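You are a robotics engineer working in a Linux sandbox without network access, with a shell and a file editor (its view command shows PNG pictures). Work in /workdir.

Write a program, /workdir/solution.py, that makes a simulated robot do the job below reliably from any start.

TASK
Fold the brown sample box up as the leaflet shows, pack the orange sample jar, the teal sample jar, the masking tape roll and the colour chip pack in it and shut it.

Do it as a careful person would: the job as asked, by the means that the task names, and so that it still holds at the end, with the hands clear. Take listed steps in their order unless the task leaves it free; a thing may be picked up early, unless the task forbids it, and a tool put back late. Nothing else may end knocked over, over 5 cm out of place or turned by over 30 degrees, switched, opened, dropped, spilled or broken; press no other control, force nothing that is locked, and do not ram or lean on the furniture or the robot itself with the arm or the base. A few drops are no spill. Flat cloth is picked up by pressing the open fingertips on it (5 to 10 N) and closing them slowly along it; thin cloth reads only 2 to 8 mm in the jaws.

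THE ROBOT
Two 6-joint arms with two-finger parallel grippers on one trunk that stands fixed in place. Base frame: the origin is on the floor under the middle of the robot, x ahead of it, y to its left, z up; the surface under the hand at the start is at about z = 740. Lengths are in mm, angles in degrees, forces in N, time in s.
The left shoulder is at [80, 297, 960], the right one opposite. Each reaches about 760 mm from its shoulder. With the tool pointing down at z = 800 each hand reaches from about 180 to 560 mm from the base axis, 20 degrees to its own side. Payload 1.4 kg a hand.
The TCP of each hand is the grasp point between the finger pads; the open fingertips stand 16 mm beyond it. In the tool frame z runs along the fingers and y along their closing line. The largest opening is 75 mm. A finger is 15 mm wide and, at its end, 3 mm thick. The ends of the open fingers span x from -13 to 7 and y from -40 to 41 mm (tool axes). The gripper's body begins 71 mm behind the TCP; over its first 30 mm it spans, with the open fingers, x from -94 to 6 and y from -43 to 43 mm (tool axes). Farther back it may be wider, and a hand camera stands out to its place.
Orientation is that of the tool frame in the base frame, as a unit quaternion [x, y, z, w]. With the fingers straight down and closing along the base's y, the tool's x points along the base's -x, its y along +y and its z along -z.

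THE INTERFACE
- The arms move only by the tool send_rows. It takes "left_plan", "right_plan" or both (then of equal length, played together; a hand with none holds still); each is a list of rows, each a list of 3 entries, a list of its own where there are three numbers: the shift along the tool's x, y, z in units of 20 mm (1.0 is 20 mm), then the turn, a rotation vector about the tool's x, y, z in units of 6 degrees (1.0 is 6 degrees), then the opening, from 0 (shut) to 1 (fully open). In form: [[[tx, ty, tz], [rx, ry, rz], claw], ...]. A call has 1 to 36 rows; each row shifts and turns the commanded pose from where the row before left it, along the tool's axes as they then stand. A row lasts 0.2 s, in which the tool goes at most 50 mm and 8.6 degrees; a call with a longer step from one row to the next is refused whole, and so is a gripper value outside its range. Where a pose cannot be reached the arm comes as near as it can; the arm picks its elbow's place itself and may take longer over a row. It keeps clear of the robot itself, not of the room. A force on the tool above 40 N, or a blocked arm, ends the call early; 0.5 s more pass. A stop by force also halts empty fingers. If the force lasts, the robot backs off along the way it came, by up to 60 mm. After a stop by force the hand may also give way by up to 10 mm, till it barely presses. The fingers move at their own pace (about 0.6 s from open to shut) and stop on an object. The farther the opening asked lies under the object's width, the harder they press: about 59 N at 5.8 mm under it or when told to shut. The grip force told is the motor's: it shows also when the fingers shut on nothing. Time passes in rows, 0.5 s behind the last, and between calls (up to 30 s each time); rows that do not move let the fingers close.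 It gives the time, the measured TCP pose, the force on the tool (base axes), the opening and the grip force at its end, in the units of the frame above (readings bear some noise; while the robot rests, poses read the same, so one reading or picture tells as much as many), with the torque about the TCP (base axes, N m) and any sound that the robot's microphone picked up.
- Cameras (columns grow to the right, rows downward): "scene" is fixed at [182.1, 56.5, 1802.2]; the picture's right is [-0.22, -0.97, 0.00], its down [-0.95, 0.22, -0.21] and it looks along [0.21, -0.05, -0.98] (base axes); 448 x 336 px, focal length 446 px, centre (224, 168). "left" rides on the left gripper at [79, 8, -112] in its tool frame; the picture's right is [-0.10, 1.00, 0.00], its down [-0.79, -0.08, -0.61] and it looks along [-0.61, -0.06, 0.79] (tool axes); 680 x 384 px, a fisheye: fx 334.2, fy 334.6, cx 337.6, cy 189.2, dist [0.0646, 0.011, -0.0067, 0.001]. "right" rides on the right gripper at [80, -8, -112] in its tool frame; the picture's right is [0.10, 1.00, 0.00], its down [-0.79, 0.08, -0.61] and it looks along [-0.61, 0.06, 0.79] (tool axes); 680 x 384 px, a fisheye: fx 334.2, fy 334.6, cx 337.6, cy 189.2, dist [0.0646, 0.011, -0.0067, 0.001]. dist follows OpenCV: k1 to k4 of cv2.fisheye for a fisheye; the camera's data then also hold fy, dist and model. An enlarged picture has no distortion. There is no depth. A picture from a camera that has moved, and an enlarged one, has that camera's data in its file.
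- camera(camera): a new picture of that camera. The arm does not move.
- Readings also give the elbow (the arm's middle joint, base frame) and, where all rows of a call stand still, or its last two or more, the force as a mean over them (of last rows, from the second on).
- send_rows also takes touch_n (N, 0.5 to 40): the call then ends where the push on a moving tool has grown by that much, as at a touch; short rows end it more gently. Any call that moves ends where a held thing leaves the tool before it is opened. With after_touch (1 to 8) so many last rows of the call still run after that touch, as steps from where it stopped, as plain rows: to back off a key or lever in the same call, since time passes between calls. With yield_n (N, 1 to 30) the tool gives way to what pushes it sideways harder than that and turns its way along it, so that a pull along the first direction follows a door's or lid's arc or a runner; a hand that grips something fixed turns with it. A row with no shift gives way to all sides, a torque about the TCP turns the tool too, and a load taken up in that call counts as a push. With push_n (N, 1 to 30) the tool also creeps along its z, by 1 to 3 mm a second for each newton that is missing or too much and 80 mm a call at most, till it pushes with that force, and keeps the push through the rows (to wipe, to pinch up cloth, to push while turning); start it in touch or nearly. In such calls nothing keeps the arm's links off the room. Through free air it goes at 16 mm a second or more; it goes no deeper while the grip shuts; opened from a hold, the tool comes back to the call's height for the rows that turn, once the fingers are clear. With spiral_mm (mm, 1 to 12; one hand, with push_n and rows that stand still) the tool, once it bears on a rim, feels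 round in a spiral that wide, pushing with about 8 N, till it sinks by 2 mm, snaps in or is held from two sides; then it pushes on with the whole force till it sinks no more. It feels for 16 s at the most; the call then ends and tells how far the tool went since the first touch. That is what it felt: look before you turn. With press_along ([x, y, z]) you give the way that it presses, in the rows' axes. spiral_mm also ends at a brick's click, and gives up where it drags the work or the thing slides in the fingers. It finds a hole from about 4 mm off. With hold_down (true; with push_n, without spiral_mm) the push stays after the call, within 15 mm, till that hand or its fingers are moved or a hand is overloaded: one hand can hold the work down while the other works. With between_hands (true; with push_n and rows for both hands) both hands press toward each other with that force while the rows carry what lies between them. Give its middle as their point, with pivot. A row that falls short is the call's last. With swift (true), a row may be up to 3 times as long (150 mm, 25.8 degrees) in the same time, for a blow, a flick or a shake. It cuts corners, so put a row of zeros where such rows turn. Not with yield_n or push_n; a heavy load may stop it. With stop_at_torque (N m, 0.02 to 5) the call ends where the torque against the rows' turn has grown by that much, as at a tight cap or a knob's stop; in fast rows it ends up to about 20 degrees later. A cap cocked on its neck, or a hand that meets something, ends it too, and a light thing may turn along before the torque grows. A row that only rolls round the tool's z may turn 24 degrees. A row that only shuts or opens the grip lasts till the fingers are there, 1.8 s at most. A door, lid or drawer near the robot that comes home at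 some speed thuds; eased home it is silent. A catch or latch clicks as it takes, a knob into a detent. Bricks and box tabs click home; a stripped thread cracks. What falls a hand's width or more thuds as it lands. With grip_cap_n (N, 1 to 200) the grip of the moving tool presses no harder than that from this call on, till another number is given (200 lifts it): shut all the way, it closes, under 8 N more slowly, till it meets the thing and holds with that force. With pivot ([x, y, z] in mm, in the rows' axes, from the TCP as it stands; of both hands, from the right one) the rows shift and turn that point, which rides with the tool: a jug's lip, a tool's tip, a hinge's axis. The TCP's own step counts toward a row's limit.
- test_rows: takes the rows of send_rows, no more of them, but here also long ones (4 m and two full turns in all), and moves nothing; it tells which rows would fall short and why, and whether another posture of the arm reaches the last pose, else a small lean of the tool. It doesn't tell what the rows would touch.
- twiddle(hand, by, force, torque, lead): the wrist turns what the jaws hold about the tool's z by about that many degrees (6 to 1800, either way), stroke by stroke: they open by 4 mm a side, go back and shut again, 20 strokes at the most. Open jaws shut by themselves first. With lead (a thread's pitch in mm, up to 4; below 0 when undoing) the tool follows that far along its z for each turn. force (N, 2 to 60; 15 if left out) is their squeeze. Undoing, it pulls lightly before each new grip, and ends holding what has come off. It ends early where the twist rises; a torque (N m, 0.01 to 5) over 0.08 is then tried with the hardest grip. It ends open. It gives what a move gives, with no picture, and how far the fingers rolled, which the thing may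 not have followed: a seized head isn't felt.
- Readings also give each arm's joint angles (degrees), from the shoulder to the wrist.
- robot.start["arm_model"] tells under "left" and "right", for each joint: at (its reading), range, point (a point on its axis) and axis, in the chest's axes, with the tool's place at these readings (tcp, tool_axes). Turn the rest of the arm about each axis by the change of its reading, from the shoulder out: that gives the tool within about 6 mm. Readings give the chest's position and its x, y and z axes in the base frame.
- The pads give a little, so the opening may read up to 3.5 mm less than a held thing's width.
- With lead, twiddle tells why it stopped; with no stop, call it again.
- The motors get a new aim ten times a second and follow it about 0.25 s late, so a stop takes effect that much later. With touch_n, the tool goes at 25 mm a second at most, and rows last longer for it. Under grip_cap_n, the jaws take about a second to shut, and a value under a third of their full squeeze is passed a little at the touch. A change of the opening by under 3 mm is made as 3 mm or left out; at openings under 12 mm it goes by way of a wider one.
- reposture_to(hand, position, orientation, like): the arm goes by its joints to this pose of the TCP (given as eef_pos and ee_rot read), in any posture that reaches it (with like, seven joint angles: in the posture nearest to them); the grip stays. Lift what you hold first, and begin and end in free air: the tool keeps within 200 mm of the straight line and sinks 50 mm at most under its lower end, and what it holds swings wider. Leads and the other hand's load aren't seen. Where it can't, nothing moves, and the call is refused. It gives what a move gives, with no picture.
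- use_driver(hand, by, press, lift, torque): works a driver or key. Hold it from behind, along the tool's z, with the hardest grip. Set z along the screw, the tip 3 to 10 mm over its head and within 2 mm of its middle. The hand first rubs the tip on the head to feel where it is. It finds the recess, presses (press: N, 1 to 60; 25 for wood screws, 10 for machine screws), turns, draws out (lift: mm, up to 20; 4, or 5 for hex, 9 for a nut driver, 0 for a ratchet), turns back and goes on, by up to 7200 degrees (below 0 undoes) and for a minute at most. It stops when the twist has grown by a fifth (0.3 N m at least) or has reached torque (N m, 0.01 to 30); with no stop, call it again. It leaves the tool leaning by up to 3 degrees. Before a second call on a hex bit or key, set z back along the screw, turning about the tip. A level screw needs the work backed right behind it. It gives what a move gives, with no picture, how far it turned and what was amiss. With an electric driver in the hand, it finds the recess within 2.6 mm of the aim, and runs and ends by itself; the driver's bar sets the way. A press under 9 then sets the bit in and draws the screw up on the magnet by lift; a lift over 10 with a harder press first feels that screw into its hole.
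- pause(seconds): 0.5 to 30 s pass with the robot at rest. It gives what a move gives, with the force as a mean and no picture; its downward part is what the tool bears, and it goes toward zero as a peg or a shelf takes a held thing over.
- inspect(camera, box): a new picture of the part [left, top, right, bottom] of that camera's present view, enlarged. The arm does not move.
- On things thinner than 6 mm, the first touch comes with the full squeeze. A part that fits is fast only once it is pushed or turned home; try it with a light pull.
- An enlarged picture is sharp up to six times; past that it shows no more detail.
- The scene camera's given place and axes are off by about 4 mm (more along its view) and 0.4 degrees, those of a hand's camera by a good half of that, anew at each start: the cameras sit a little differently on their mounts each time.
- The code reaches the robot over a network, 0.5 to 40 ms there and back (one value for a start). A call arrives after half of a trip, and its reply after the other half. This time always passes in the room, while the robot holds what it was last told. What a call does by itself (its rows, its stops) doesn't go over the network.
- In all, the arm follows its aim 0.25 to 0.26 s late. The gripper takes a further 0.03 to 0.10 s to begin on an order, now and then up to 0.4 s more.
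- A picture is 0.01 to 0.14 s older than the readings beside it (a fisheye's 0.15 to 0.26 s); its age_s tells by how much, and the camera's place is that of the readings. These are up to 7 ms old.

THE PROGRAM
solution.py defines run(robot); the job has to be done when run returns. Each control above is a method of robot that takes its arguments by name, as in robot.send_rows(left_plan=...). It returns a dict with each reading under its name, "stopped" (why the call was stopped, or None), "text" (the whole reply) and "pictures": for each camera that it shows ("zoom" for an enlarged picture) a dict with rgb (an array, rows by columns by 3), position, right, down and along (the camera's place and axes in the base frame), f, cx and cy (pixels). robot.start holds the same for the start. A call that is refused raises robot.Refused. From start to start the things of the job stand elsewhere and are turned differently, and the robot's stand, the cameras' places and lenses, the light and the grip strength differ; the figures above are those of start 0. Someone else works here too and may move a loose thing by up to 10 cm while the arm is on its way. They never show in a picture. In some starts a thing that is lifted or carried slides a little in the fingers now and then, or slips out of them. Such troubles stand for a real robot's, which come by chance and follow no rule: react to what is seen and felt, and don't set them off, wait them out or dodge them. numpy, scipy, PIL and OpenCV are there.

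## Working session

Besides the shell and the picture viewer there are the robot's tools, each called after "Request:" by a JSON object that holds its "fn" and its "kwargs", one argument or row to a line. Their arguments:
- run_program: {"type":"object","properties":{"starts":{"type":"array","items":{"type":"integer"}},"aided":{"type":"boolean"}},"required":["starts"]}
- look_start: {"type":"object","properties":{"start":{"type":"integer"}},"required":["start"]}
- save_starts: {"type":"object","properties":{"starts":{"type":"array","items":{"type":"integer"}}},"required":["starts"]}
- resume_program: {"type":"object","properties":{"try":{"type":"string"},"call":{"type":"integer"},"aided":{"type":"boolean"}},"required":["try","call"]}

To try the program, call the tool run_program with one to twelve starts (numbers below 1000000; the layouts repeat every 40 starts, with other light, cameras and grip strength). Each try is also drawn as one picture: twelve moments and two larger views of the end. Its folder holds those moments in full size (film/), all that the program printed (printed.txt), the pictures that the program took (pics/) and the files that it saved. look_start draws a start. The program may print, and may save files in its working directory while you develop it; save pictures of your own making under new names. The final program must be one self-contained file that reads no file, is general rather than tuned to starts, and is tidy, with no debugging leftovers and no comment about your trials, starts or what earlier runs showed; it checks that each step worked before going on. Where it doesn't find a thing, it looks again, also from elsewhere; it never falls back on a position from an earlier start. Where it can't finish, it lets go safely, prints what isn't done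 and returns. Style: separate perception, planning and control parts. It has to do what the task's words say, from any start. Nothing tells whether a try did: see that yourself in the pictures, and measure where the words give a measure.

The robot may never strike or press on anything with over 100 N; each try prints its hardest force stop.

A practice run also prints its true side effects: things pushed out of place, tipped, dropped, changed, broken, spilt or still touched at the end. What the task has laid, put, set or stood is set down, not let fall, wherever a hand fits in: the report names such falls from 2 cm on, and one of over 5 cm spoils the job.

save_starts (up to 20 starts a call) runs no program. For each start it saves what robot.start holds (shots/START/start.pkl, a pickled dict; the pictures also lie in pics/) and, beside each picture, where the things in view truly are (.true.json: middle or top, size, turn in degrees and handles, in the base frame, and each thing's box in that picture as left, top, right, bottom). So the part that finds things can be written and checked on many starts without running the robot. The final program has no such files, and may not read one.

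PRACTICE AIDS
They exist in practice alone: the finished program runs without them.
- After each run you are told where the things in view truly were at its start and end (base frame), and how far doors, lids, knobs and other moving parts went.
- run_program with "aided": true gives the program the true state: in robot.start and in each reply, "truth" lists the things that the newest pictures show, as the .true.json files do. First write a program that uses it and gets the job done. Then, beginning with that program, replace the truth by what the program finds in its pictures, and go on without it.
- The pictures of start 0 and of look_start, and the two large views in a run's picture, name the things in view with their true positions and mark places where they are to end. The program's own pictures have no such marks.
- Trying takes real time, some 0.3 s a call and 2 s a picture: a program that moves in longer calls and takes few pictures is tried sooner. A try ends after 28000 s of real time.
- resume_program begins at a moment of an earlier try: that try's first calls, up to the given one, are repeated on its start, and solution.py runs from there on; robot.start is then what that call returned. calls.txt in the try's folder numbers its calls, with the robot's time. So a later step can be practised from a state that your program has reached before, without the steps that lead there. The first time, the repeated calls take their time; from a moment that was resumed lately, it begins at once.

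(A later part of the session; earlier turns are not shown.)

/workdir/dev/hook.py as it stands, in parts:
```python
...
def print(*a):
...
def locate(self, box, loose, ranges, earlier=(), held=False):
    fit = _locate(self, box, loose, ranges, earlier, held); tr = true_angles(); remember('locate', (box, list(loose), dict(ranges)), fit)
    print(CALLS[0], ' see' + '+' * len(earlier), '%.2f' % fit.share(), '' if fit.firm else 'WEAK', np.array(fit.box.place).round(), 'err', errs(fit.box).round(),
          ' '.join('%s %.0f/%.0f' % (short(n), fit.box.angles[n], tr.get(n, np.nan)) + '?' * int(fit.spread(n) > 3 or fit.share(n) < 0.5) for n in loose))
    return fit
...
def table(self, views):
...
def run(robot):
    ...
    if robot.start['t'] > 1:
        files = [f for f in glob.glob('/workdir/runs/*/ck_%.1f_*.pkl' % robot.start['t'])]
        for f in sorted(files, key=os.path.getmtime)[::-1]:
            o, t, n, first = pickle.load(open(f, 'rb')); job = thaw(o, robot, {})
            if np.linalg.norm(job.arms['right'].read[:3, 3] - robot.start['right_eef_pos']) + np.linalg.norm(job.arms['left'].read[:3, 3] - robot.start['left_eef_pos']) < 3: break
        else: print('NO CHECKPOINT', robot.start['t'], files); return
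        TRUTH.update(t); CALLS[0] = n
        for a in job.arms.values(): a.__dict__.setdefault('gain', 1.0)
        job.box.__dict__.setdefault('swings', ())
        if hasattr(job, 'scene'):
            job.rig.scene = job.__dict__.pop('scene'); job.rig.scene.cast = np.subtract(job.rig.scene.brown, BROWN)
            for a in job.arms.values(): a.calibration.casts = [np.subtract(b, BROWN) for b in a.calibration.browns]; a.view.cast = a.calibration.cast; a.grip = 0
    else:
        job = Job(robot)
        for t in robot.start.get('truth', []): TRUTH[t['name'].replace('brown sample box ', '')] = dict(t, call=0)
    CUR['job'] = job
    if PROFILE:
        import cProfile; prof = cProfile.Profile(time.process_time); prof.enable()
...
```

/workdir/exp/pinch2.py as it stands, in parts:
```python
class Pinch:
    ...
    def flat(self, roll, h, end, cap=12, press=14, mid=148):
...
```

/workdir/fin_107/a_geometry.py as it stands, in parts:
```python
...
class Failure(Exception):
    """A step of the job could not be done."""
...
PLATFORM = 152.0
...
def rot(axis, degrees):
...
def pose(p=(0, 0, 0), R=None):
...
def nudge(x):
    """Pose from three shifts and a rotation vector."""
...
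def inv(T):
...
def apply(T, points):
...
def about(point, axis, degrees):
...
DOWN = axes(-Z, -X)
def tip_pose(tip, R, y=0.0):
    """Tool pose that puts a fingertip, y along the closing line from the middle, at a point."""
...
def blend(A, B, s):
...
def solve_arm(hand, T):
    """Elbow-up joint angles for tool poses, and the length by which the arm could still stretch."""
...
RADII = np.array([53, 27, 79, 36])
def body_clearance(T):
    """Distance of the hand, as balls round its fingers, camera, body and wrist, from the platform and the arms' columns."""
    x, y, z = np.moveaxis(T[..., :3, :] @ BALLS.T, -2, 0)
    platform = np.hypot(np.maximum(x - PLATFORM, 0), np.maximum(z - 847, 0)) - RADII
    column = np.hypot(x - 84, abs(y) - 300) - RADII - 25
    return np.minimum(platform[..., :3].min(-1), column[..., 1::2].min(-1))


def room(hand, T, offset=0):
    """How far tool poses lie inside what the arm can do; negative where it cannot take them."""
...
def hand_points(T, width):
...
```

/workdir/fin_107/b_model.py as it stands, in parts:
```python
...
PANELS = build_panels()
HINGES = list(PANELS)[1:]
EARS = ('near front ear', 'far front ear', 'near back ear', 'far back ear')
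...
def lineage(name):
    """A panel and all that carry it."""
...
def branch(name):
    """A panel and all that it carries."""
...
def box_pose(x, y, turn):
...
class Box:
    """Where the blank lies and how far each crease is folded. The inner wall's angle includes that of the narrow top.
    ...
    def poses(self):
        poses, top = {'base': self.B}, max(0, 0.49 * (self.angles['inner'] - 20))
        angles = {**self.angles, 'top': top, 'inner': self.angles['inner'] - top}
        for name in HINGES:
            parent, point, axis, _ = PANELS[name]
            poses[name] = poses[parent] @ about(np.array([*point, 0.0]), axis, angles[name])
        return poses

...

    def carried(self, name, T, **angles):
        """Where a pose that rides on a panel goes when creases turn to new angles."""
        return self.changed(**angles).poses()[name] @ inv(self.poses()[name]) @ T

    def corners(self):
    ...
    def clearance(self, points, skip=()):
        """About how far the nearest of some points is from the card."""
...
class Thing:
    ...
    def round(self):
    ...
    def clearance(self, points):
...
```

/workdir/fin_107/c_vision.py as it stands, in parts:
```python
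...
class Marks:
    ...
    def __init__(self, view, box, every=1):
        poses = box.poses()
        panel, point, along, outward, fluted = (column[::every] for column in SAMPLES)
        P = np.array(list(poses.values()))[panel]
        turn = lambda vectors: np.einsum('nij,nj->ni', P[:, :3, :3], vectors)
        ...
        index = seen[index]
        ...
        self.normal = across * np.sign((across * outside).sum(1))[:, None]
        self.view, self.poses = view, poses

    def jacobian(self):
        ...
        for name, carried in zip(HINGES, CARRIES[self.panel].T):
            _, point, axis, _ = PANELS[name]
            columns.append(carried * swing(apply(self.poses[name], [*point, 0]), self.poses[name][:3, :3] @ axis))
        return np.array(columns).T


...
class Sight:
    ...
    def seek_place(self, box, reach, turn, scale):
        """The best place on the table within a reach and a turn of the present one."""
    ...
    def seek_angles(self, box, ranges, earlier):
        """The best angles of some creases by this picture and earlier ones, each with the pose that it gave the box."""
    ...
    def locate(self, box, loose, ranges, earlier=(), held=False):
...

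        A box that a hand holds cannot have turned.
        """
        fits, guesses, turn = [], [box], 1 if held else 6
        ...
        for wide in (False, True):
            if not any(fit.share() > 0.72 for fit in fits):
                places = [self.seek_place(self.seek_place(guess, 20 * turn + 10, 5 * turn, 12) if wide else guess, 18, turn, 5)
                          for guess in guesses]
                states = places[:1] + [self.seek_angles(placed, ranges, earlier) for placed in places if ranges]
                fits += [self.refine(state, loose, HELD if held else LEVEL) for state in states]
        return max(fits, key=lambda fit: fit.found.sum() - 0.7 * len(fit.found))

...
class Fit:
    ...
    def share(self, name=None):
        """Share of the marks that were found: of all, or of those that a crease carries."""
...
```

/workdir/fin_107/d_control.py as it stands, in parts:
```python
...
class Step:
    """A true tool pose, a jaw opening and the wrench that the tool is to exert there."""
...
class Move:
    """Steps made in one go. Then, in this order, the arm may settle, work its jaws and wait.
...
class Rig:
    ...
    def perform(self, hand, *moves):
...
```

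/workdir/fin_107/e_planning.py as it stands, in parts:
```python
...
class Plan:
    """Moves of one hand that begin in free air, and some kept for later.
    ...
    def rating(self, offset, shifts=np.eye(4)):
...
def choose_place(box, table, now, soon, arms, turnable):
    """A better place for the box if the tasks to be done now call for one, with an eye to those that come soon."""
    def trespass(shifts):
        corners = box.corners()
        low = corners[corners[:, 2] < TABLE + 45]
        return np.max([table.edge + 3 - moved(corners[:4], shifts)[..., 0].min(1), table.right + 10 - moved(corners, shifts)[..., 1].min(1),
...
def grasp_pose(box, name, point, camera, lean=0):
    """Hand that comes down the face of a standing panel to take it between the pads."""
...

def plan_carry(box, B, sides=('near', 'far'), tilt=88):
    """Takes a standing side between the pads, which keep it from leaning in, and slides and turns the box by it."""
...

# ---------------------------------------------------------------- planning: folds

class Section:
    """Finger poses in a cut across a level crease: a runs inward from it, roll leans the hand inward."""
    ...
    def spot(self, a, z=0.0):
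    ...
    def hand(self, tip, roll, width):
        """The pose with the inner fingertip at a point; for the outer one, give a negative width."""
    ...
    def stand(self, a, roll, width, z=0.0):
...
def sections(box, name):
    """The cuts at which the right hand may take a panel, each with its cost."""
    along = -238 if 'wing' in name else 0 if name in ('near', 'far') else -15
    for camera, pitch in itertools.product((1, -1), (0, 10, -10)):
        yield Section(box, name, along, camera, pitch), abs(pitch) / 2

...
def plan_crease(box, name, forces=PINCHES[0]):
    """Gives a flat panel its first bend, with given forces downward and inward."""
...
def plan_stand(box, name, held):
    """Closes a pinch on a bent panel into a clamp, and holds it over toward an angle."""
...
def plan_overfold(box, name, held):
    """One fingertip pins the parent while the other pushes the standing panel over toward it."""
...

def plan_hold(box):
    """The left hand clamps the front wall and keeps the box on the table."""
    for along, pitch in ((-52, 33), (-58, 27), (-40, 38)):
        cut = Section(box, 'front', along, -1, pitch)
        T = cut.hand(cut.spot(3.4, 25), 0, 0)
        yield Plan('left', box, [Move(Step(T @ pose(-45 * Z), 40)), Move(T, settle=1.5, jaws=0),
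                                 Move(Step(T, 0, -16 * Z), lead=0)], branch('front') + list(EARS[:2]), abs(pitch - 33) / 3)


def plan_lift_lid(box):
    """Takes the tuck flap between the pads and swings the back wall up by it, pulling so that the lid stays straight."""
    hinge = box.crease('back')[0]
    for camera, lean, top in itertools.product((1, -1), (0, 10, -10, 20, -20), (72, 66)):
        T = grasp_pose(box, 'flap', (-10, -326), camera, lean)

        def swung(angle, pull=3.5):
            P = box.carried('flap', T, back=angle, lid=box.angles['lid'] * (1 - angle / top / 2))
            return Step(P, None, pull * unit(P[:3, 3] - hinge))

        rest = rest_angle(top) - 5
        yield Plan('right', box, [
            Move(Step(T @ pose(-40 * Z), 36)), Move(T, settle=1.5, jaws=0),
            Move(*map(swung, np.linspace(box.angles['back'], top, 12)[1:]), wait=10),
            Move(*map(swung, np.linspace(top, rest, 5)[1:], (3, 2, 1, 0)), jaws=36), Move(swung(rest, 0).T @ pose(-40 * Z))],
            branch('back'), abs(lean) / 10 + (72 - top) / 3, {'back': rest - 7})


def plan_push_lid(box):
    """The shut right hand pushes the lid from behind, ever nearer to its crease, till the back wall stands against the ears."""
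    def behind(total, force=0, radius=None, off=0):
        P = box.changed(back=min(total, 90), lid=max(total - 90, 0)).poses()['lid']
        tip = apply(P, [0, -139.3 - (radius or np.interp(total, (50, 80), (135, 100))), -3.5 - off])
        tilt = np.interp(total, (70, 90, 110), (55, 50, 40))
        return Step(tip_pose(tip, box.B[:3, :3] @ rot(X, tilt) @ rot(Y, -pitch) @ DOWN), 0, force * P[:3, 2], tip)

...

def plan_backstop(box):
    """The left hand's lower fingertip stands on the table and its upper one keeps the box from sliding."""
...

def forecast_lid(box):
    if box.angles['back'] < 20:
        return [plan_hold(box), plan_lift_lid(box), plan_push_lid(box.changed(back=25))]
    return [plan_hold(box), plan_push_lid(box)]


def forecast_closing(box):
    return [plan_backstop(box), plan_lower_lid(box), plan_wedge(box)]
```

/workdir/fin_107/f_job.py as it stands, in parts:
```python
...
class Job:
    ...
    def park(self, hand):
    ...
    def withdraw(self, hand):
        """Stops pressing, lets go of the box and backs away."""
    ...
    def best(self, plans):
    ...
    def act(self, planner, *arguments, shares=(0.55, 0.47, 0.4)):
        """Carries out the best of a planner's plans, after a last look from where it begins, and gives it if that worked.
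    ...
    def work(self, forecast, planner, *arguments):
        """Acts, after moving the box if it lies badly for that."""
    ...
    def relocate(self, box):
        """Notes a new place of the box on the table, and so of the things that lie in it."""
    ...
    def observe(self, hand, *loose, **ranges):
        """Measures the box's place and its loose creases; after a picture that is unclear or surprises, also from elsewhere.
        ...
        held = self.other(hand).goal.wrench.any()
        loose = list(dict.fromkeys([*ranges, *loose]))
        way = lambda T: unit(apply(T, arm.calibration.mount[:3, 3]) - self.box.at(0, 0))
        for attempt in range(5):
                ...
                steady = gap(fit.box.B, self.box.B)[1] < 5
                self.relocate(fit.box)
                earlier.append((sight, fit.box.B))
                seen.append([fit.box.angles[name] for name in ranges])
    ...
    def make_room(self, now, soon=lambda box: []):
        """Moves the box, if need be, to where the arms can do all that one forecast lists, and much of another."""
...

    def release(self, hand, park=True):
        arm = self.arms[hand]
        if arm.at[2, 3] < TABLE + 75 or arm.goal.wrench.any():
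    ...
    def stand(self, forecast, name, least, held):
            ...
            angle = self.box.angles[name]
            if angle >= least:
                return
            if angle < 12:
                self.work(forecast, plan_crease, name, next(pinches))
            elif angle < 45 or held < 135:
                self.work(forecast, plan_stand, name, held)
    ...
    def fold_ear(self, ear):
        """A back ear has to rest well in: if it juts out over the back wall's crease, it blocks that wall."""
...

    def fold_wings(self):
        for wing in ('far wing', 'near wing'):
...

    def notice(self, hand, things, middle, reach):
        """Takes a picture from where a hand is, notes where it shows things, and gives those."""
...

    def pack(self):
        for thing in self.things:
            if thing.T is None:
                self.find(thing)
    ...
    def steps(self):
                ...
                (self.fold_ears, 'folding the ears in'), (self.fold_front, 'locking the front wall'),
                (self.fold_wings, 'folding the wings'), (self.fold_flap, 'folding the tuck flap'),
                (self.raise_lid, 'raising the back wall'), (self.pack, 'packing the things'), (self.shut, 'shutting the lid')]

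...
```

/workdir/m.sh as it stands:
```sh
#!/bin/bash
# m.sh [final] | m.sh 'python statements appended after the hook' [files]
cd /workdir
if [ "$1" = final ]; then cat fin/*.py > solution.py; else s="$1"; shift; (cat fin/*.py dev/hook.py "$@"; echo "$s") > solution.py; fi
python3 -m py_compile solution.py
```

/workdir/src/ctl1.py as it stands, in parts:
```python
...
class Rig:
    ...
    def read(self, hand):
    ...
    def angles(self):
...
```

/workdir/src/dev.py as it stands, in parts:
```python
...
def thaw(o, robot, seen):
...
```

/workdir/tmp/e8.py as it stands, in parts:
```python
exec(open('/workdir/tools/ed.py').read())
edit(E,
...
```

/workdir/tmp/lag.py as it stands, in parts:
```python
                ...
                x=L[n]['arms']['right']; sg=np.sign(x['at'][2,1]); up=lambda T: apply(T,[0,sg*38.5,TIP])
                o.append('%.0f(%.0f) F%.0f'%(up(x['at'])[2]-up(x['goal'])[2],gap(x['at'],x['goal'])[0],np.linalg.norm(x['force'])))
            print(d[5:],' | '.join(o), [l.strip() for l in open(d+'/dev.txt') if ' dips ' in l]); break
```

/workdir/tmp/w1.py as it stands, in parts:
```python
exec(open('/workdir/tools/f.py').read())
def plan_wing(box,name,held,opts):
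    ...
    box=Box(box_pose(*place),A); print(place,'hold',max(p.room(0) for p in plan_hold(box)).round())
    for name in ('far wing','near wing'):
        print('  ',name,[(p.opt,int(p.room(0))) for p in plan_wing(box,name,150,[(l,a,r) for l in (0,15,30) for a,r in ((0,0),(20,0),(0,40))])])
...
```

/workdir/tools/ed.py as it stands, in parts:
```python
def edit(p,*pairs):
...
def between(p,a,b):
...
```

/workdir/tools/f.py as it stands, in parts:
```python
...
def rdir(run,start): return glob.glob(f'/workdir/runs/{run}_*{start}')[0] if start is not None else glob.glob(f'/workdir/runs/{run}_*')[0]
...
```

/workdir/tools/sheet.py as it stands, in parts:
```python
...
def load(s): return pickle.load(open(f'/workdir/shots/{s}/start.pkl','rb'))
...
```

```bash
cd /workdir && cmp solution.py solution_107.py && diff -rq fin fin_107
for d in runs/106_*; do echo "== $d"; awk '/next raise_lid/{f=1} /next pack/{f=0} f' $d/dev.txt | grep -v "^==" | grep -E "lift_lid|push_lid|back|carry|!!" | cut -c1-130 | tail -7; done
```

```text
== runs/106_start2020
650-661 carry [ 400. -240.  -10.] room 18 cost 0 al 0.97/159 [ 1.8  2.  -1.3 -0.2] 
680  see 0.98  [ 402. -244.  -10.] err [ -2. -15.  -3.] lid -1/-0 flap 60/60 back 1/-1
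680-694 lift_lid room 16 cost 1 al 0.94/224 [-0.1 -0.8 -1.5 -0.7] 
697  see 0.95  [ 404. -247.  -10.] err [ -1. -15.  -2.] back 27/25 lid -2/-0 flap 59/60
697-705 push_lid room 0 cost 2 al 0.85/85 [-1.6 -0.1  3.6 -0.3] 
712  see 0.96  [ 405. -247.  -10.] err [ -0. -16.  -2.] back 38/38 lid -0/-1 flap 58/59
== runs/106_start304
772-784 carry [ 500. -130.    0.] room 23 cost 0 al 0.90/133 [ 1.3  4.5  2.  -0.4] 
802  see 0.97  [ 500. -130.    1.] err [19. -2.  1.] lid -1/-0 flap 59/58 back 0/-0
802-813 lift_lid room 15 cost 2 al 0.93/221 [ 1.3 -3.2 -1.9 -0.4] 
816  see 0.92  [ 501. -132.    0.] err [19. -2.  0.] back 26/26 lid -1/-0 flap 58/58
816-824 push_lid room 11 cost 2 al 0.85/89 [ 0.3 -0.3  2.2 -0.2] 
831  see 0.97  [ 504. -134.   -0.] err [21. -4. -0.] back 39/40 lid 3/3 flap 56/56
== runs/106_start320
702  see 0.96  [ 435. -167.  -12.] err [-2.  1.  1.] lid -1/0 flap 61/60 back 1/-0
702-713 lift_lid room 14 cost 2 al 0.90/243 [-2.4  1.5 -6.4  0.1] 
716  see 0.95  [ 435. -166.  -12.] err [-2.  4.  1.] back 27/26 lid -1/-0 flap 61/60?
716-724 push_lid room 11 cost 0 al 0.71/103 [-1.   0.6  0.3 -0.3] 
731  see 0.94  [ 438. -169.  -13.] err [-0.  2.  0.] back 39/39 lid 0/-0 flap 58/60
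== runs/106_start322
654-665 carry [ 440. -140.    0.] room 29 cost 0 al 0.97/135 [ 1.5  7.9  1.  -0.2] 
684  see 0.97  [ 441. -139.    1.] err [-1. -5. -0.] lid -1/0 flap 61/60 back 1/-0
684-695 lift_lid room 24 cost 2 al 0.97/194 [-1.5 -1.  -7.8 -0.1] 
698  see 0.92  [ 442. -141.    0.] err [-0. -5.  0.] back 27/-0 lid -1/-0 flap 60/60
698-706 push_lid room 15 cost 2 al 0.90/82 [-1.6  2.4 -1.4 -0.4] 
713  see 0.97  [ 443. -139.   -0.] err [-0. -3. -0.] back 39/39 lid 0/-0 flap 58/59
== runs/106_start326
630-641 carry [ 470. -130.   -5.] room 33 cost 0 al 0.95/131 [-0.1  3.3  0.7 -0.1] 
660  see 0.96  [ 470. -129.   -4.] err [9. 2. 1.] lid -1/0 flap 59/58 back 1/-0
660-673 lift_lid room 14 cost 2 al 0.96/206 [-2.9  0.7 -4.2  0.2] 
676  see 0.94  [ 468. -131.   -4.] err [5. 2. 1.] back 25/-0 lid 0/-0 flap 57/58
676-684 push_lid room 26 cost 2 al 0.93/84 [-0.2  1.8  1.6 -0. ] 
691  see 0.95  [ 473. -130.   -4.] err [10.  3.  1.] back 40/40 lid 1/2 flap 59/58
== runs/106_start334
784-795 carry [ 470. -120.   -5.] room 32 cost 0 al 0.94/137 [-1.1  5.2  0.7 -0.4] 
815  see 0.95  [ 468. -119.   -5.] err [-0. -0.  0.] lid -1/0 flap 60/58 back 1/-0
815-828 lift_lid room 12 cost 2 al 0.91/205 [-2.1  1.  -5.3  0.2] 
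831  see 0.93  [ 465. -120.   -6.] err [-3.  2. -1.] back 27/-0 lid -1/-0 flap 58/58
831-839 push_lid room 13 cost 0 al 0.76/99 [-0.3  0.4  0.7  0.2] 
846  see 0.96  [ 470. -122.   -6.] err [ 1.  0. -1.] back 40/40 lid 2/2 flap 59/58
== runs/106_start336
620-630 carry [ 430. -150.  -10.] room 44 cost 0 al 0.96/132 [-1.2  2.2 -0.9 -0.4] 
648  see 0.97  [ 429. -151.  -11.] err [-18.  -3.  -1.] lid -1/0 flap 59/58 back 1/-0
648-659 lift_lid room 15 cost 2 al 0.86/216 [-2.9  1.3 -3.5  0.2] 
662  see 0.96  [ 427. -151.  -11.] err [-20.  -0.   0.] back 26/26 lid 0/-0 flap 59/59?
662-670 push_lid room 16 cost 0 al 0.73/106 [-0.3 -0.2  4.  -0.1] 
677  see 0.92  [ 430. -154.  -11.] err [-17.  -4.  -0.] back 39/39 lid 2/2 flap 58/59
== runs/106_start338
553-564 carry [ 460. -160.  -10.] room 37 cost 0 al 0.79/129 [ 0.3  6.1  0.6 -0.4] 
582  see 0.93  [ 461. -157.  -10.] err [ 1. -7. -2.] lid -1/-0 flap 60/58 back 1/-0
582-596 lift_lid room 16 cost 2 al 0.89/211 [-3.1  0.3 -8.1  0.3] 
599  see 0.93  [ 460. -156.   -9.] err [-1. -4. -0.] back 26/25 lid -1/-0 flap 60/58?
599-607 push_lid room 11 cost 0 al 0.60/97 [-1.7  0.4 -0.9 -0.4] 
614  see 0.86  [ 463. -159.  -10.] err [ 1. -6. -2.] back 39/40 lid 4/3 flap 61/58?
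== runs/106_start340
549-560 carry [ 410. -220.  -10.] room 18 cost 0 al 0.95/165 [ 1.6  0.5 -0.2 -0.3] 
578  see 0.97  [ 414. -222.  -10.] err [-4. -5.  0.] lid -1/-0 flap 60/60 back 1/0
578-592 lift_lid room 14 cost 1 al 0.92/258 [ 0.3 -0.8 -0.5 -0.6] 
595  see 0.95  [ 414. -226.  -11.] err [-4. -5. -1.] back 27/0 lid -2/-0 flap 58/60
595-603 push_lid room 9 cost 2 al 0.82/90 [-0.6  1.   3.7  0. ] 
610  see 0.92  [ 416. -224.  -11.] err [-3. -4. -1.] back 38/38 lid 0/-0 flap 61/60
== runs/106_start345
634-645 carry [ 470. -170.  -10.] room 34 cost 0 al 0.96/119 [ 0.1  4.2  0.2 -0.6] 
663  see 0.97  [ 468. -172.  -10.] err [18.  1.  0.] lid -2/0 flap 60/58 back 1/-0
663-675 lift_lid room 14 cost 2 al 0.87/219 [-0.3  0.9 -1.3  0. ] 
678  see 0.96  [ 468. -172.  -10.] err [18.  4.  1.] back 27/26 lid -1/-0 flap 58/58
678-686 push_lid room 25 cost 2 al 0.85/90 [ 0.7 -1.7  3.  -0.2] 
693  see 0.94  [ 470. -174.  -10.] err [19.  2.  1.] back 40/40 lid 1/2 flap 58/58
== runs/106_start352
581-593 carry [ 460. -190.  -15.] room 39 cost 0 al 0.90/131 [-0.5  5.5  1.1 -0.3] 
613  see 0.97  [ 461. -187.  -15.] err [ 5. -4.  0.] lid -1/0 flap 59/58 back 1/-0
613-626 lift_lid room 14 cost 2 al 0.86/194 [-2.2 -0.8 -5.8  0.1] 
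629  see 0.92  [ 460. -187.  -15.] err [ 3. -1.  0.] back 26/25 lid -1/-0 flap 59/58?
629-637 push_lid room 11 cost 0 al 0.57/97 [-1.2  0.3  1.8 -0.4] 
644  see 0.95  [ 463. -188.  -15.] err [ 5. -2. -0.] back 41/40 lid 3/4 flap 57/58
== runs/106_start355
587-599 carry [ 420. -180.   -5.] room 28 cost 0 al 0.95/129 [-2.   2.8  0.3  0.1] 
602-615 carry [ 430. -180.   -5.] room 43 cost 0 al 0.96/129 [-0.9  1.7 -0.  -0.2] 
635  see 0.96  [ 427. -182.   -5.] err [-8.  1.  0.] lid -1/0 flap 60/60 back 0/-0
635-647 lift_lid room 12 cost 1 al 0.94/233 [ 0.5 -1.3 -1.4 -0.5] 
650  see 0.90  [ 426. -185.   -5.] err [-10.   1.  -0.] back 27/-0 lid -2/-1 flap 60/60
650-658 push_lid room 13 cost 2 al 0.82/82 [-0.4  1.   2.9 -0. ] 
665  see 0.96  [ 430. -186.   -5.] err [-7. -0. -0.] back 38/39 lid -0/-0 flap 57/59
```

```bash
cd /workdir && grep -h "next fold_wings" runs/106_*/dev.txt /dev/null -m1 -H; grep -n "Box(\|\['base'\]\|swings" fin/*.py | cut -c1-190; cat tools/ed.py
```

```text
runs/106_start2020/dev.txt:== CK 502 t 981 next fold_wings real 1071
runs/106_start304/dev.txt:== CK 569 t 1148 next fold_wings real 1127
runs/106_start320/dev.txt:== CK 544 t 1150 next fold_wings real 1375
runs/106_start322/dev.txt:== CK 475 t 961 next fold_wings real 957
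runs/106_start326/dev.txt:== CK 433 t 912 next fold_wings real 938
runs/106_start334/dev.txt:== CK 625 t 1282 next fold_wings real 1380
runs/106_start336/dev.txt:== CK 462 t 954 next fold_wings real 1011
runs/106_start338/dev.txt:== CK 393 t 826 next fold_wings real 883
runs/106_start340/dev.txt:== CK 410 t 828 next fold_wings real 901
runs/106_start345/dev.txt:== CK 455 t 925 next fold_wings real 961
runs/106_start352/dev.txt:== CK 438 t 914 next fold_wings real 953
runs/106_start355/dev.txt:== CK 447 t 903 next fold_wings real 909
fin/b_model.py:72:    `swings` lists other angles that creases may have sprung to unseen; the hands keep clear of those too.
fin/b_model.py:75:    def __init__(self, B, angles=(), swings=()):
fin/b_model.py:76:        self.B, self.angles, self.swings = B, {**dict.fromkeys(HINGES, 0.0), **dict(angles)}, swings
fin/b_model.py:78:    def changed(self, B=None, swings=None, **angles):
fin/b_model.py:79:        return Box(self.B if B is None else B, {**self.angles, **angles}, self.swings if swings is None else swings)
fin/b_model.py:120:        nearest = min((self.changed(swings=(), **swing).clearance(points, skip) for swing in self.swings), default=np.inf)
fin/c_vision.py:169:        moment, B = np.cross(self.point, pull), self.poses['base']
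fin/c_vision.py:298:            box = Box(box.B @ nudge(change), {name: box.angles[name] + turn for name, turn in zip(HINGES, change[6:])})
fin/c_vision.py:352:    return Box(box_pose(*max(found)[1:]))
fin/c_vision.py:528:        return Box(box_pose(*x[-3:]))
fin/e_planning.py:373:            Move(Step(tip_pose(spot, R), 0, -25 * Z, spot), lead=0)], ['base'], lean / 4)
fin/e_planning.py:377:    """The left hand's lower finger slips under the tongue and swings it up about the front crease, in to a least radius."""
fin/e_planning.py:454:    """Takes the tuck flap between the pads and swings the back wall up by it, pulling so that the lid stays straight."""
fin/e_planning.py:578:            ['base'], grip_cost(hand, pitch) + max(14 - from_rim, 0) / 3 + (widest - wide) / 5, things=[table, *others],
fin/e_planning.py:591:        yield Plan(hand, box, set_down(thing, T), ['base'], grip_cost(hand, pitch), things=others)
fin/f_job.py:134:        self.box = self.box.changed(swings=(), **{**agreed, **angles})
fin/f_job.py:181:                self.relocate(Box(B))
fin/f_job.py:211:                        self.relocate(Box(B))
fin/f_job.py:533:            self.box = self.box.changed(swings=LID_SWINGS)
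def edit(p,*pairs):
    s=open(p).read()
    for a,b in pairs:
        assert s.count(a)==1,(p,s.count(a),a[:70])
        s=s.replace(a,b)
    open(p,'w').write(s)
def between(p,a,b):
    s=open(p).read(); i=s.index(a); return s[i:s.index(b,i)]
A,B,C,D,E,F=['/workdir/fin/'+n+'.py' for n in ('a_geometry','b_model','c_vision','d_control','e_planning','f_job')]; H='/workdir/dev/hook.py'
```

```bash
cd /workdir && cat > tmp/ed108.py <<'E'
exec(open('/workdir/tools/ed.py').read())
edit(B,
('''    `swings` lists other angles that creases may have sprung to unseen; the hands keep clear of those too.
    """

    def __init__(self, B, angles=(), swings=()):
        self.B, self.angles, self.swings = B, {**dict.fromkeys(HINGES, 0.0), **dict(angles)}, swings

    def changed(self, B=None, swings=None, **angles):
        return Box(self.B if B is None else B, {**self.angles, **angles}, self.swings if swings is None else swings)
''','''    `swings` lists other angles that creases may have sprung to unseen; the hands keep clear of those too.
    `rocked` goes from 0, with the base on the table, to 1, with the back wall on it.
    """

    def __init__(self, B, angles=(), swings=(), rocked=0):
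        self.B, self.angles, self.swings, self.rocked = B, {**dict.fromkeys(HINGES, 0.0), **dict(angles)}, swings, rocked

    def changed(self, B=None, swings=None, rocked=None, **angles):
        return Box(self.B if B is None else B, {**self.angles, **angles}, self.swings if swings is None else swings,
                   self.rocked if rocked is None else rocked)
'''),
('''        poses, top = {'base': self.B}, max(0, 0.49 * (self.angles['inner'] - 20))
''','''        poses = {'base': self.B @ about(np.array([*PANELS['back'][1], 0.0]), X, self.rocked * self.angles['back'])}
        top = max(0, 0.49 * (self.angles['inner'] - 20))
'''),
('''    def carried(self, name, T, **angles):
        """Where a pose that rides on a panel goes when creases turn to new angles."""
        return self.changed(**angles).poses()[name] @ inv(self.poses()[name]) @ T
''','''    def carried(self, name, T, **changes):
        """Where a pose that rides on a panel goes when the box moves or its creases turn."""
        return self.changed(**changes).poses()[name] @ inv(self.poses()[name]) @ T
'''))
edit(C,
("        self.view, self.poses = view, poses\n","        self.view, self.box, self.poses = view, box, poses\n"),
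("np.cross(self.point, pull), self.poses['base']","np.cross(self.point, pull), self.box.B"),
('''            _, point, axis, _ = PANELS[name]
            columns.append(carried * swing(''','''            _, point, axis, _ = PANELS[name]
            moving = carried - float(self.box.rocked) * (name == 'back')
            columns.append(moving * swing('''),
('''        A box that a hand holds cannot have turned.
''','''        A box that a hand holds cannot have turned; a free one with its back wall half up may have rocked over.
'''),
('''            if not any(fit.share() > 0.72 for fit in fits):
                places = [self.seek_place(self.seek_place(guess, 20 * turn + 10, 5 * turn, 12) if wide else guess, 18, turn, 5)
                          for guess in guesses]
                states = places[:1] + [self.seek_angles(placed, ranges, earlier) for placed in places if ranges]
''','''            if not any(fit.share() > 0.72 for fit in fits):
                over = [box.changed(rocked=1 - box.rocked)] if wide and not held and 20 < box.angles['back'] < 60 else []
                places = [self.seek_place(self.seek_place(guess, 20 * turn + 10, 5 * turn, 12) if wide else guess, 18, turn, 5)
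                          for guess in over + guesses]
                states = places[:1 + len(over)] + [self.seek_angles(placed, ranges, earlier) for placed in places if ranges]
'''),
('''            box = Box(box.B @ nudge(change), {name: box.angles[name] + turn for name, turn in zip(HINGES, change[6:])})
''','''            box = box.changed(box.B @ nudge(change), (), **{name: box.angles[name] + turn for name, turn in zip(HINGES, change[6:])})
'''))
edit(E,
("        corners = box.corners()\n","        corners = (box.changed(back=0) if box.rocked else box).corners()\n"),
(between(E,'def plan_carry(','# ---------------------------------------------------------------- planning: folds'),
'''def plan_carry(box, B, rock=0, sides=('near', 'far'), tilt=88):
    """Takes a standing side between the pads, which keep it from leaning in, and slides, turns or rocks the box by it."""
    for side, v, camera, lean in itertools.product(sides, (0, -30, 35), (1, -1), (0, 15, -15)):
        if box.angles[side] > 60:
            held = box.changed(rocked=max(box.rocked, rock) / 2, **{side: min(box.angles[side], tilt)})
            grasp = grasp_pose(held, side, (124 if side == 'far' else -124, v), camera, lean)
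            T, *way = (held.carried(side, grasp, B=blend(box.B, B, s), rocked=box.rocked + s * rock) for s in np.linspace(0, 1, 5))
            cramped = max(3 - box.clearance(hand_points(T, 36), branch(side)), 0)
            yield Plan('right', box, [
                Move(Step(T @ pose(-45 * Z), 36)), Move(T, settle=2, jaws=0),
                Move(*way, stride=12, turn=3, settle=2), Move(way[-1], lead=0, jaws=36), Move(way[-1] @ pose(-45 * Z))],
                list(PANELS), abs(lean) / 5 + abs(v) / 30 + 2 * cramped, {'rocked': box.rocked + rock})


def plan_rock(box):
    return plan_carry(box, box.B, 1 - 2 * box.rocked)


def plan_spread(box, side):
    return plan_carry(box, box.B, sides=[side], tilt=85)


'''),
(between(E,'def plan_hold(','def plan_backstop('),
'''def plan_hold(box):
    """The left hand clamps the front wall and keeps the box on the table.

    Its later moves tip the box toward that wall, which lifts the flat lid, and set it down again.
    """
    for along, pitch in ((-52, 33), (-58, 27), (-40, 38)):
        cut = Section(box, 'front', along, -1, pitch)
        T = cut.hand(cut.spot(3.4, 25), 0, 0)
        press = Move(Step(T, 0, -16 * Z), lead=0)
        tipped = lambda angle: Step(about(cut.c, cut.k, -angle) @ T, 0, -8 * Z, cut.c)
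        yield Plan('left', box, [Move(Step(T @ pose(-45 * Z), 40)), Move(T, settle=1.5, jaws=0), press],
                   branch('front') + list(EARS[:2]), abs(pitch - 33) / 3,
                   later=[Move(tipped(0), tipped(17), turn=3), Move(tipped(0), turn=2), press])


def plan_push_lid(box):
    """The shut right hand waits beside the tuck flap.

    Its later moves reach under the lifted lid and push it up, ever nearer to its crease, till the back wall stands against the ears.
    """
    def behind(total, force=0, radius=None, aside=0):
        P = box.changed(back=min(total, 90), lid=max(total - 90, 0)).poses()['lid']
        tip = apply(P, [aside, -139.3 - (radius or np.interp(total, (16, 64, 88), (160, 145, 100))), -3.5])
        tilt = np.interp(total, (70, 90, 110), (55, 50, 40))
        return Step(tip_pose(tip, box.B[:3, :3] @ rot(X, tilt) @ rot(Y, -pitch) @ DOWN), 0, force * P[:3, 2], tip)

    for pitch in (20, 10, 30):
        yield Plan('right', box, [Move(behind(15, 0, 195, -110))], branch('back'), abs(pitch - 20) / 5, later=[
            Move(behind(15, 0, 175, -50), behind(16), stride=15),
            Move(*(behind(total, 2.5) for total in np.linspace(16, 104, 12)[1:]), stride=15, wait=10),
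            Move(*map(behind, (88, 64, 45)), behind(36, 0, 228, -50), stride=15)])


'''),
(between(E,'def forecast_lid(','def forecast_closing('),
'''def forecast_lid(box):
    return [plan_hold(box), plan_push_lid(box)]


'''),
("        yield Section(box, name, along, camera, pitch), abs(pitch) / 2","        yield Section(box.changed(lid=0), name, along, camera, pitch), abs(pitch) / 2"),
('''    """The cuts at which the right hand may take a panel, each with its cost."""''','''    """The cuts at which the right hand may take a panel, each with its cost. Its push lays the lid flat."""'''))
edit(F,
('''        loose = list(dict.fromkeys([*ranges, *loose]))
''','''        loose = list(dict.fromkeys([*ranges, *loose, *['back', 'lid'] * self.box.rocked]))
'''),
('''                self.relocate(fit.box)
                earlier.append''','''                self.box = self.box.changed(rocked=fit.box.rocked)
                self.relocate(fit.box)
                earlier.append'''),
('''    def release(self, hand, park=True):
''','''    def rest_on(self, name):
        """Rocks the box till a panel is on the table: with its back wall half up, it rests on that as well as on its base."""
        for tries_left in (3, 2, 1, 0):
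            if self.box.rocked == ('back' in lineage(name)):
                return
            if tries_left:
                self.work(lambda box: [], plan_rock)
                self.observe('right', 'back', 'lid')
        raise Failure(f'the box would not rest with its {name} on the table')

    def release(self, hand, park=True):
'''),
('''            if angle >= least:
                return
            if angle < 12:
''','''            if angle >= least:
                return
            self.rest_on(PANELS[name][0])
            if angle < 12:
'''),
(between(F,'    def fold_wings(self):','    def notice(self'),
'''    def raise_back(self):
        """Creases the back wall up to the ears; till the lid is shut, it springs half way back."""
        for _ in range(4):
            self.rest_on('base')
            self.make_room(forecast_lid)
            self.park('right')
            self.observe('left')
            hold = self.act(plan_hold)
            if hold and self.arms['left'].width > 4:
                self.observe('right', 'lid', 'flap', 'back')
                push = self.act(plan_push_lid)
                if push:
                    self.swing_lid(hold, push)
            self.release('left')
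            self.observe('right', 'flap', back=(0, 80), lid=(-5, 40))
            if self.box.angles['back'] > 33:
                return
            if self.box.angles['back'] < 21:
                for ear in EARS[2:]:
                    self.fold_ear(ear)
        raise Failure('the back wall would not stay up')

    def swing_lid(self, hold, push):
        """The left hand tips the box so that the right one gets under the lid, and then holds it down against that hand's push."""
        self.box = self.box.changed(back=40)
        try:
            self.rig.perform('left', hold.later[0])
            self.rig.perform('right', push.later[0])
            self.rig.perform('left', *hold.later[1:])
            self.rig.perform('right', *push.later[1:])
        except Stopped:
            self.withdraw('right')

    def fold_wings(self):
        for wing in ('far wing', 'near wing'):
            self.stand(forecast_wings, wing, 86.5, 149)

    def fold_flap(self):
        self.stand(forecast_wings, 'flap', 48, 100)

'''),
('''    def pack(self):
''','''    def pack(self):
        self.rest_on('base')
'''),
('''                (self.fold_wings, 'folding the wings'), (self.fold_flap, 'folding the tuck flap'),
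                (self.raise_lid, 'raising the back wall'), (self.pack, 'packing the things'), (self.shut, 'shutting the lid')]''',
'''                (self.raise_back, 'raising the back wall'), (self.fold_wings, 'folding the wings'),
                (self.fold_flap, 'folding the tuck flap'), (self.pack, 'packing the things'), (self.shut, 'shutting the lid')]'''))
edit(H,("        job.box.__dict__.setdefault('swings', ())\n","        job.box.__dict__.setdefault('swings', ()); job.box.__dict__.setdefault('rocked', 0)\n"),
("'' if fit.firm else 'WEAK',","'' if fit.firm else 'WEAK', 'R' * fit.box.rocked,"))
E
python3 tmp/ed108.py && echo "Box.rocked=0" >> tools/f.py && cat > tmp/w2.py <<'E'
exec(open('/workdir/tools/f.py').read())
for s,n in ((2020,502),(304,569),(320,544),(322,475),(326,433),(334,625),(336,462),(338,393),(340,410),(345,455),(352,438),(355,447)):
    f=glob.glob(rdir(106,s)+f'/ck_*_{n}.pkl')[0]; job=thaw(pickle.load(open(f,'rb'))[0],None,{})
    box=job.box; out=[s,int(job.table.edge),np.array(box.place).round()]
    def stage(label,now,soon=lambda b:[]):
        global box
        B=choose_place(box,job.table,now(box),soon(box),job.arms,True)
        if B is not None: box=box.changed(B); out.append(np.array(box.place).round())
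        out.append(label+' '+'/'.join('%.0f(%.0f)'%(p.room(job.arms[p.hand].calibration.offset),p.cost+2*p.shortfall) for p in map(job.best,now(box))))
    t=time.time()
    stage('lid',forecast_lid); box=box.changed(back=41,lid=2)
    stage('rock',lambda b:[plan_rock(b)]); box=box.changed(rocked=1)
    b0=box
    stage('fw',lambda b:[plan_crease(b,'far wing')],forecast_wings); box=box.changed(**{'far wing':20})
    p=job.best(plan_carry(b0,box.B)); out.append('carry %.0f'%job.rating(p))
    stage('fs',lambda b:[plan_stand(b,'far wing',149)],forecast_wings); box=box.changed(**{'far wing':88})
    stage('nw',lambda b:[plan_crease(b,'near wing')],forecast_wings); box=box.changed(**{'near wing':70})
    stage('no',lambda b:[plan_overfold(b,'near wing',149)],forecast_wings); box=box.changed(**{'near wing':88})
    stage('fl',lambda b:[plan_crease(b,'flap')],forecast_wings); box=box.changed(flap=58)
    stage('rock',lambda b:[plan_rock(b)])
    print(*out,'%.0fs'%(time.time()-t))
E
python3 tmp/w2.py
```

```text
2020 125 [ 370. -310.  -21.] [ 390. -240.  -10.] lid 4(2)/-14(0) rock 33(0) [ 300. -240.   15.] fw 31(0) carry 12 fs 30(0) nw 10(0) no 10(0) fl 20(0) rock 22(0) 5s
304 320 [ 428. -255.    0.] [ 520. -130.  -10.] lid 57(0)/13(0) rock 21(3) [ 520. -120.  -20.] fw 14(0) carry 12 fs 13(0) nw 13(6) [ 520. -140.  -30.] no 10(2) [ 520. -140.  -25.] fl 29(0) rock 14(3) 15s
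320 200 [ 432. -151.    1.] [450. -70.   0.] lid 15(0)/12(0) rock 13(0) [460. -90. -20.] fw 33(0) carry 12 fs 17(0) nw 14(0) no 15(2) fl 25(0) rock 24(3) 7s
322 295 [ 441. -173.    5.] [450. -70.   0.] lid 15(0)/12(0) rock 13(0) fw 17(0) carry 12 fs 16(0) [440. -70.  -5.] nw 12(0) [500. -50. -30.] no 12(0) fl 25(0) [500. -50.  10.] rock 13(0) 10s
326 210 [ 430. -173.   -1.] [450. -60.   0.] lid 13(0)/13(0) rock 15(1) [ 450. -140.  -15.] fw 29(0) carry 12 fs 13(0) nw 10(0) no 10(2) fl 31(0) rock 12(0) 7s
334 250 [ 437. -225.    6.] [450. -60.   0.] lid 15(0)/13(0) rock 17(1) [450. -60. -15.] fw 31(0) carry 12 fs 19(0) nw 15(0) no 15(2) fl 34(0) rock 23(3) 8s
336 180 [ 425. -206.   -0.] [420. -50.   0.] lid 8(2)/6(2) rock 16(0) [440. -60. -20.] fw 39(0) carry 12 fs 15(0) nw 12(0) no 17(0) fl 23(0) rock 26(3) 8s
338 195 [ 430. -206.   -2.] [450. -70.   0.] lid 15(0)/13(0) rock 14(0) [350. -60.  10.] fw 24(0) carry 12 fs 12(0) nw 14(0) no 13(2) fl 40(0) rock 12(3) 8s
340 140 [ 378. -304.  -21.] [ 410. -210.  -15.] lid 14(0)/-9(2) rock 28(0) [ 300. -210.   15.] fw 33(0) carry 12 fs 33(0) [ 320. -210.   15.] nw 15(0) no 14(2) fl 28(0) rock 15(0) 8s
345 220 [ 412. -287.  -16.] [ 460. -130.    0.] lid 15(0)/10(2) rock 19(0) [ 400. -130.    5.] fw 19(0) carry 12 fs 18(0) nw 9(0) no 13(6) fl 32(0) rock 26(0) 13s
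352 205 [ 419. -285.  -16.] [ 460. -140.    0.] lid 19(0)/9(2) rock 23(0) [ 350. -160.   10.] fw 13(0) carry 12 fs 27(0) nw 13(0) no 10(2) fl 32(0) rock 16(0) 8s
355 240 [ 408. -275.   -5.] [ 500. -180.   -5.] lid 44(0)/12(2) rock 23(0) [ 490. -180.  -25.] fw 30(0) carry 12 fs 14(0) nw 16(0) no 13(2) fl 33(0) rock 14(1) 7s
```

```bash
cd /workdir && cat > tmp/w3.py <<'E'
exec(open('/workdir/tools/f.py').read())
f=glob.glob(rdir(106,2020)+f'/ck_*_502.pkl')[0]; job=thaw(pickle.load(open(f,'rb'))[0],None,{})
box=job.box.changed(box_pose(390,-240,-10))
print(job.arms['right'].calibration.offset, job.arms['left'].calibration.offset)
for p in plan_push_lid(box):
    q,s=solve_arm('right',p.poses); print(np.c_[q,s,body_clearance(p.poses)][[0,1,2,3,4,5,6,8,-2,-1]].round())
for p in plan_hold(box):
    q,s=solve_arm('left',p.poses); print(np.c_[q,s,body_clearance(p.poses)][[0,1,4]].round(), p.room(job.arms['left'].calibration.offset))
E
python3 tmp/w3.py
```

```text
[-2.8 -0.4  0.5  0.7 -0.4  2.3] [ 1.5  0.8 -0.3 -0.8  1.4  1.8]
[[-73.  59.  77.  89.  49. -70.  77. -15.]
 [-65.  61.  74.  84.  44. -61.  69. -20.]
 [-58.  63.  68.  82.  40. -53.  56.  20.]
 [-57.  57.  72.  82.  39. -52.  65.  32.]
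 [-56.  52.  76.  82.  39. -50.  75.  51.]
 [-54.  46.  81.  81.  38. -47.  86.  70.]
 [-52.  41.  86.  79.  37. -44.  99.  88.]
 [-46.  30.  96.  72.  35. -35. 127. 117.]
 [-53.  43.  84.  80.  37. -45.  94.  82.]
 [-65.  52.  64. 103.  44. -62.  49.  86.]]
[[-69.  63.  69.  95.  56. -69.  59.  -3.]
 [-61.  67.  62.  94.  50. -62.  45.  -5.]
 [-55.  72.  51.  96.  46. -56.  27.  38.]
 [-54.  66.  56.  96.  46. -55.  35.  52.]
 [-53.  60.  62.  95.  45. -53.  45.  70.]
 [-51.  54.  67.  94.  44. -51.  55.  89.]
 [-49.  49.  73.  92.  42. -48.  66. 107.]
 [-43.  38.  83.  86.  40. -41.  92. 135.]
 [-50.  51.  71.  93.  43. -50.  62. 100.]
 [-62.  60.  51. 113.  51. -63.  26.  99.]]
[[-77.  55.  85.  82.  43. -71.  98. -27.]
 [-68.  55.  85.  74.  37. -60.  96. -27.]
 [-61.  56.  82.  68.  33. -49.  89.   8.]
 [-60.  50.  86.  68.  33. -47.  98.  15.]
 [-58.  44.  90.  68.  32. -45. 109.  33.]
 [-57.  39.  94.  66.  32. -42. 122.  52.]
 [-54.  33.  99.  64.  31. -37. 136.  71.]
 [-48.  21. 109.  56.  30. -26. 168.  99.]
 [-55.  35.  97.  65.  31. -39. 131.  64.]
 [-69.  46.  76.  93.  37. -60.  75.  73.]]
[[ 64.  48.  75.  36. 116.  50.  72.  14.]
 [ 62.  55.  72.  32. 115.  47.  65.  29.]
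 [ 57.  45.  96.   5. 104.  48. 126.  34.]] 0.8804366410416833
[[ 63.  51.  67.  44. 111.  50.  56.  31.]
 [ 61.  57.  65.  40. 111.  48.  51.  31.]
 [ 56.  46.  91.  13.  98.  48. 113.  36.]] 4.189730240263032
[[ 65.  47.  79.  30. 120.  48.  81.  10.]
 [ 62.  54.  75.  25. 119.  46.  72.  35.]
 [ 58.  45.  97.  -0. 108.  48. 131.  40.]] 0.9139717830076854
```

```bash
cd /workdir && python3 - <<'E'
exec(open('/workdir/tools/ed.py').read())
edit(A,("    platform = np.hypot(np.maximum(x - PLATFORM, 0), np.maximum(z - 847, 0)) - RADII\n",
"    platform = np.linalg.norm(np.maximum([x - PLATFORM, abs(y) - 460, z - 847], 0), axis=0) - RADII\n"))
E
python3 tmp/w2.py && ./m.sh "STOP='fold_flap'"
```

```text
2020 125 [ 370. -310.  -21.] [ 380. -260.  -25.] lid 14(0)/4(2) rock 29(0) fw 8(0) carry 12 [ 370. -330.  -15.] fs 26(0) [ 370. -330.  -10.] nw 12(0) [ 300. -250.   10.] no 12(0) fl 12(0) rock 22(0) 10s
304 320 [ 428. -255.    0.] [ 530. -170.  -15.] lid 46(0)/13(0) rock 22(3) [ 520. -120.  -20.] fw 14(0) carry 12 fs 13(0) nw 13(6) [ 520. -140.  -30.] no 10(2) [ 520. -140.  -25.] fl 29(0) rock 14(3) 15s
320 200 [ 432. -151.    1.] [450. -70.   0.] lid 15(0)/12(0) rock 13(0) [460. -90. -20.] fw 33(0) carry 12 fs 17(0) nw 14(0) no 15(2) fl 25(0) rock 24(3) 7s
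322 295 [ 441. -173.    5.] [450. -70.   0.] lid 15(0)/12(0) rock 13(0) fw 17(0) carry 12 fs 16(0) [440. -70.  -5.] nw 12(0) [500. -50. -30.] no 12(0) fl 25(0) [500. -50.  10.] rock 13(0) 10s
326 210 [ 430. -173.   -1.] [450. -60.   0.] lid 13(0)/13(0) rock 15(1) [ 450. -140.  -15.] fw 29(0) carry 12 fs 13(0) nw 10(0) no 10(2) fl 31(0) rock 12(0) 7s
334 250 [ 437. -225.    6.] [450. -60.   0.] lid 15(0)/13(0) rock 17(1) [450. -60. -15.] fw 31(0) carry 12 fs 19(0) nw 15(0) no 15(2) fl 34(0) rock 23(3) 8s
336 180 [ 425. -206.   -0.] [ 430. -190.  -10.] lid 18(0)/14(2) rock 30(0) [ 430. -200.  -15.] fw 28(0) carry 12 fs 9(0) nw 11(0) no 15(2) fl 31(0) rock 28(0) 8s
338 195 [ 430. -206.   -2.] [ 450. -190.  -10.] lid 25(0)/13(2) rock 25(0) [ 450. -200.  -20.] fw 30(0) carry 12 fs 9(0) nw 9(0) no 13(2) fl 24(0) rock 19(0) 8s
340 140 [ 378. -304.  -21.] [ 400. -240.  -20.] lid 16(0)/7(2) rock 30(0) fw 21(0) carry 12 fs 8(0) [ 350. -240.    5.] nw 12(0) no 11(2) fl 25(0) rock 17(0) 5s
345 220 [ 412. -287.  -16.] [ 470. -250.  -20.] lid 24(0)/12(2) rock 19(0) fw 21(0) carry 12 fs 19(0) nw 6(0) [ 460. -170.  -25.] no 12(2) fl 11(0) rock 12(1) 12s
352 205 [ 419. -285.  -16.] [ 460. -280.  -25.] lid 15(2)/14(2) rock 23(0) fw 27(0) carry 12 fs 13(0) [ 460. -170.  -15.] nw 12(0) [ 450. -170.  -25.] no 10(0) fl 10(0) rock 16(1) 12s
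355 240 [ 408. -275.   -5.] [ 490. -250.  -25.] lid 13(0)/12(0) rock 18(0) fw 25(0) carry 12 fs 15(0) nw 11(0) [ 480. -160.  -30.] no 12(0) fl 18(0) rock 27(3) 8s
```

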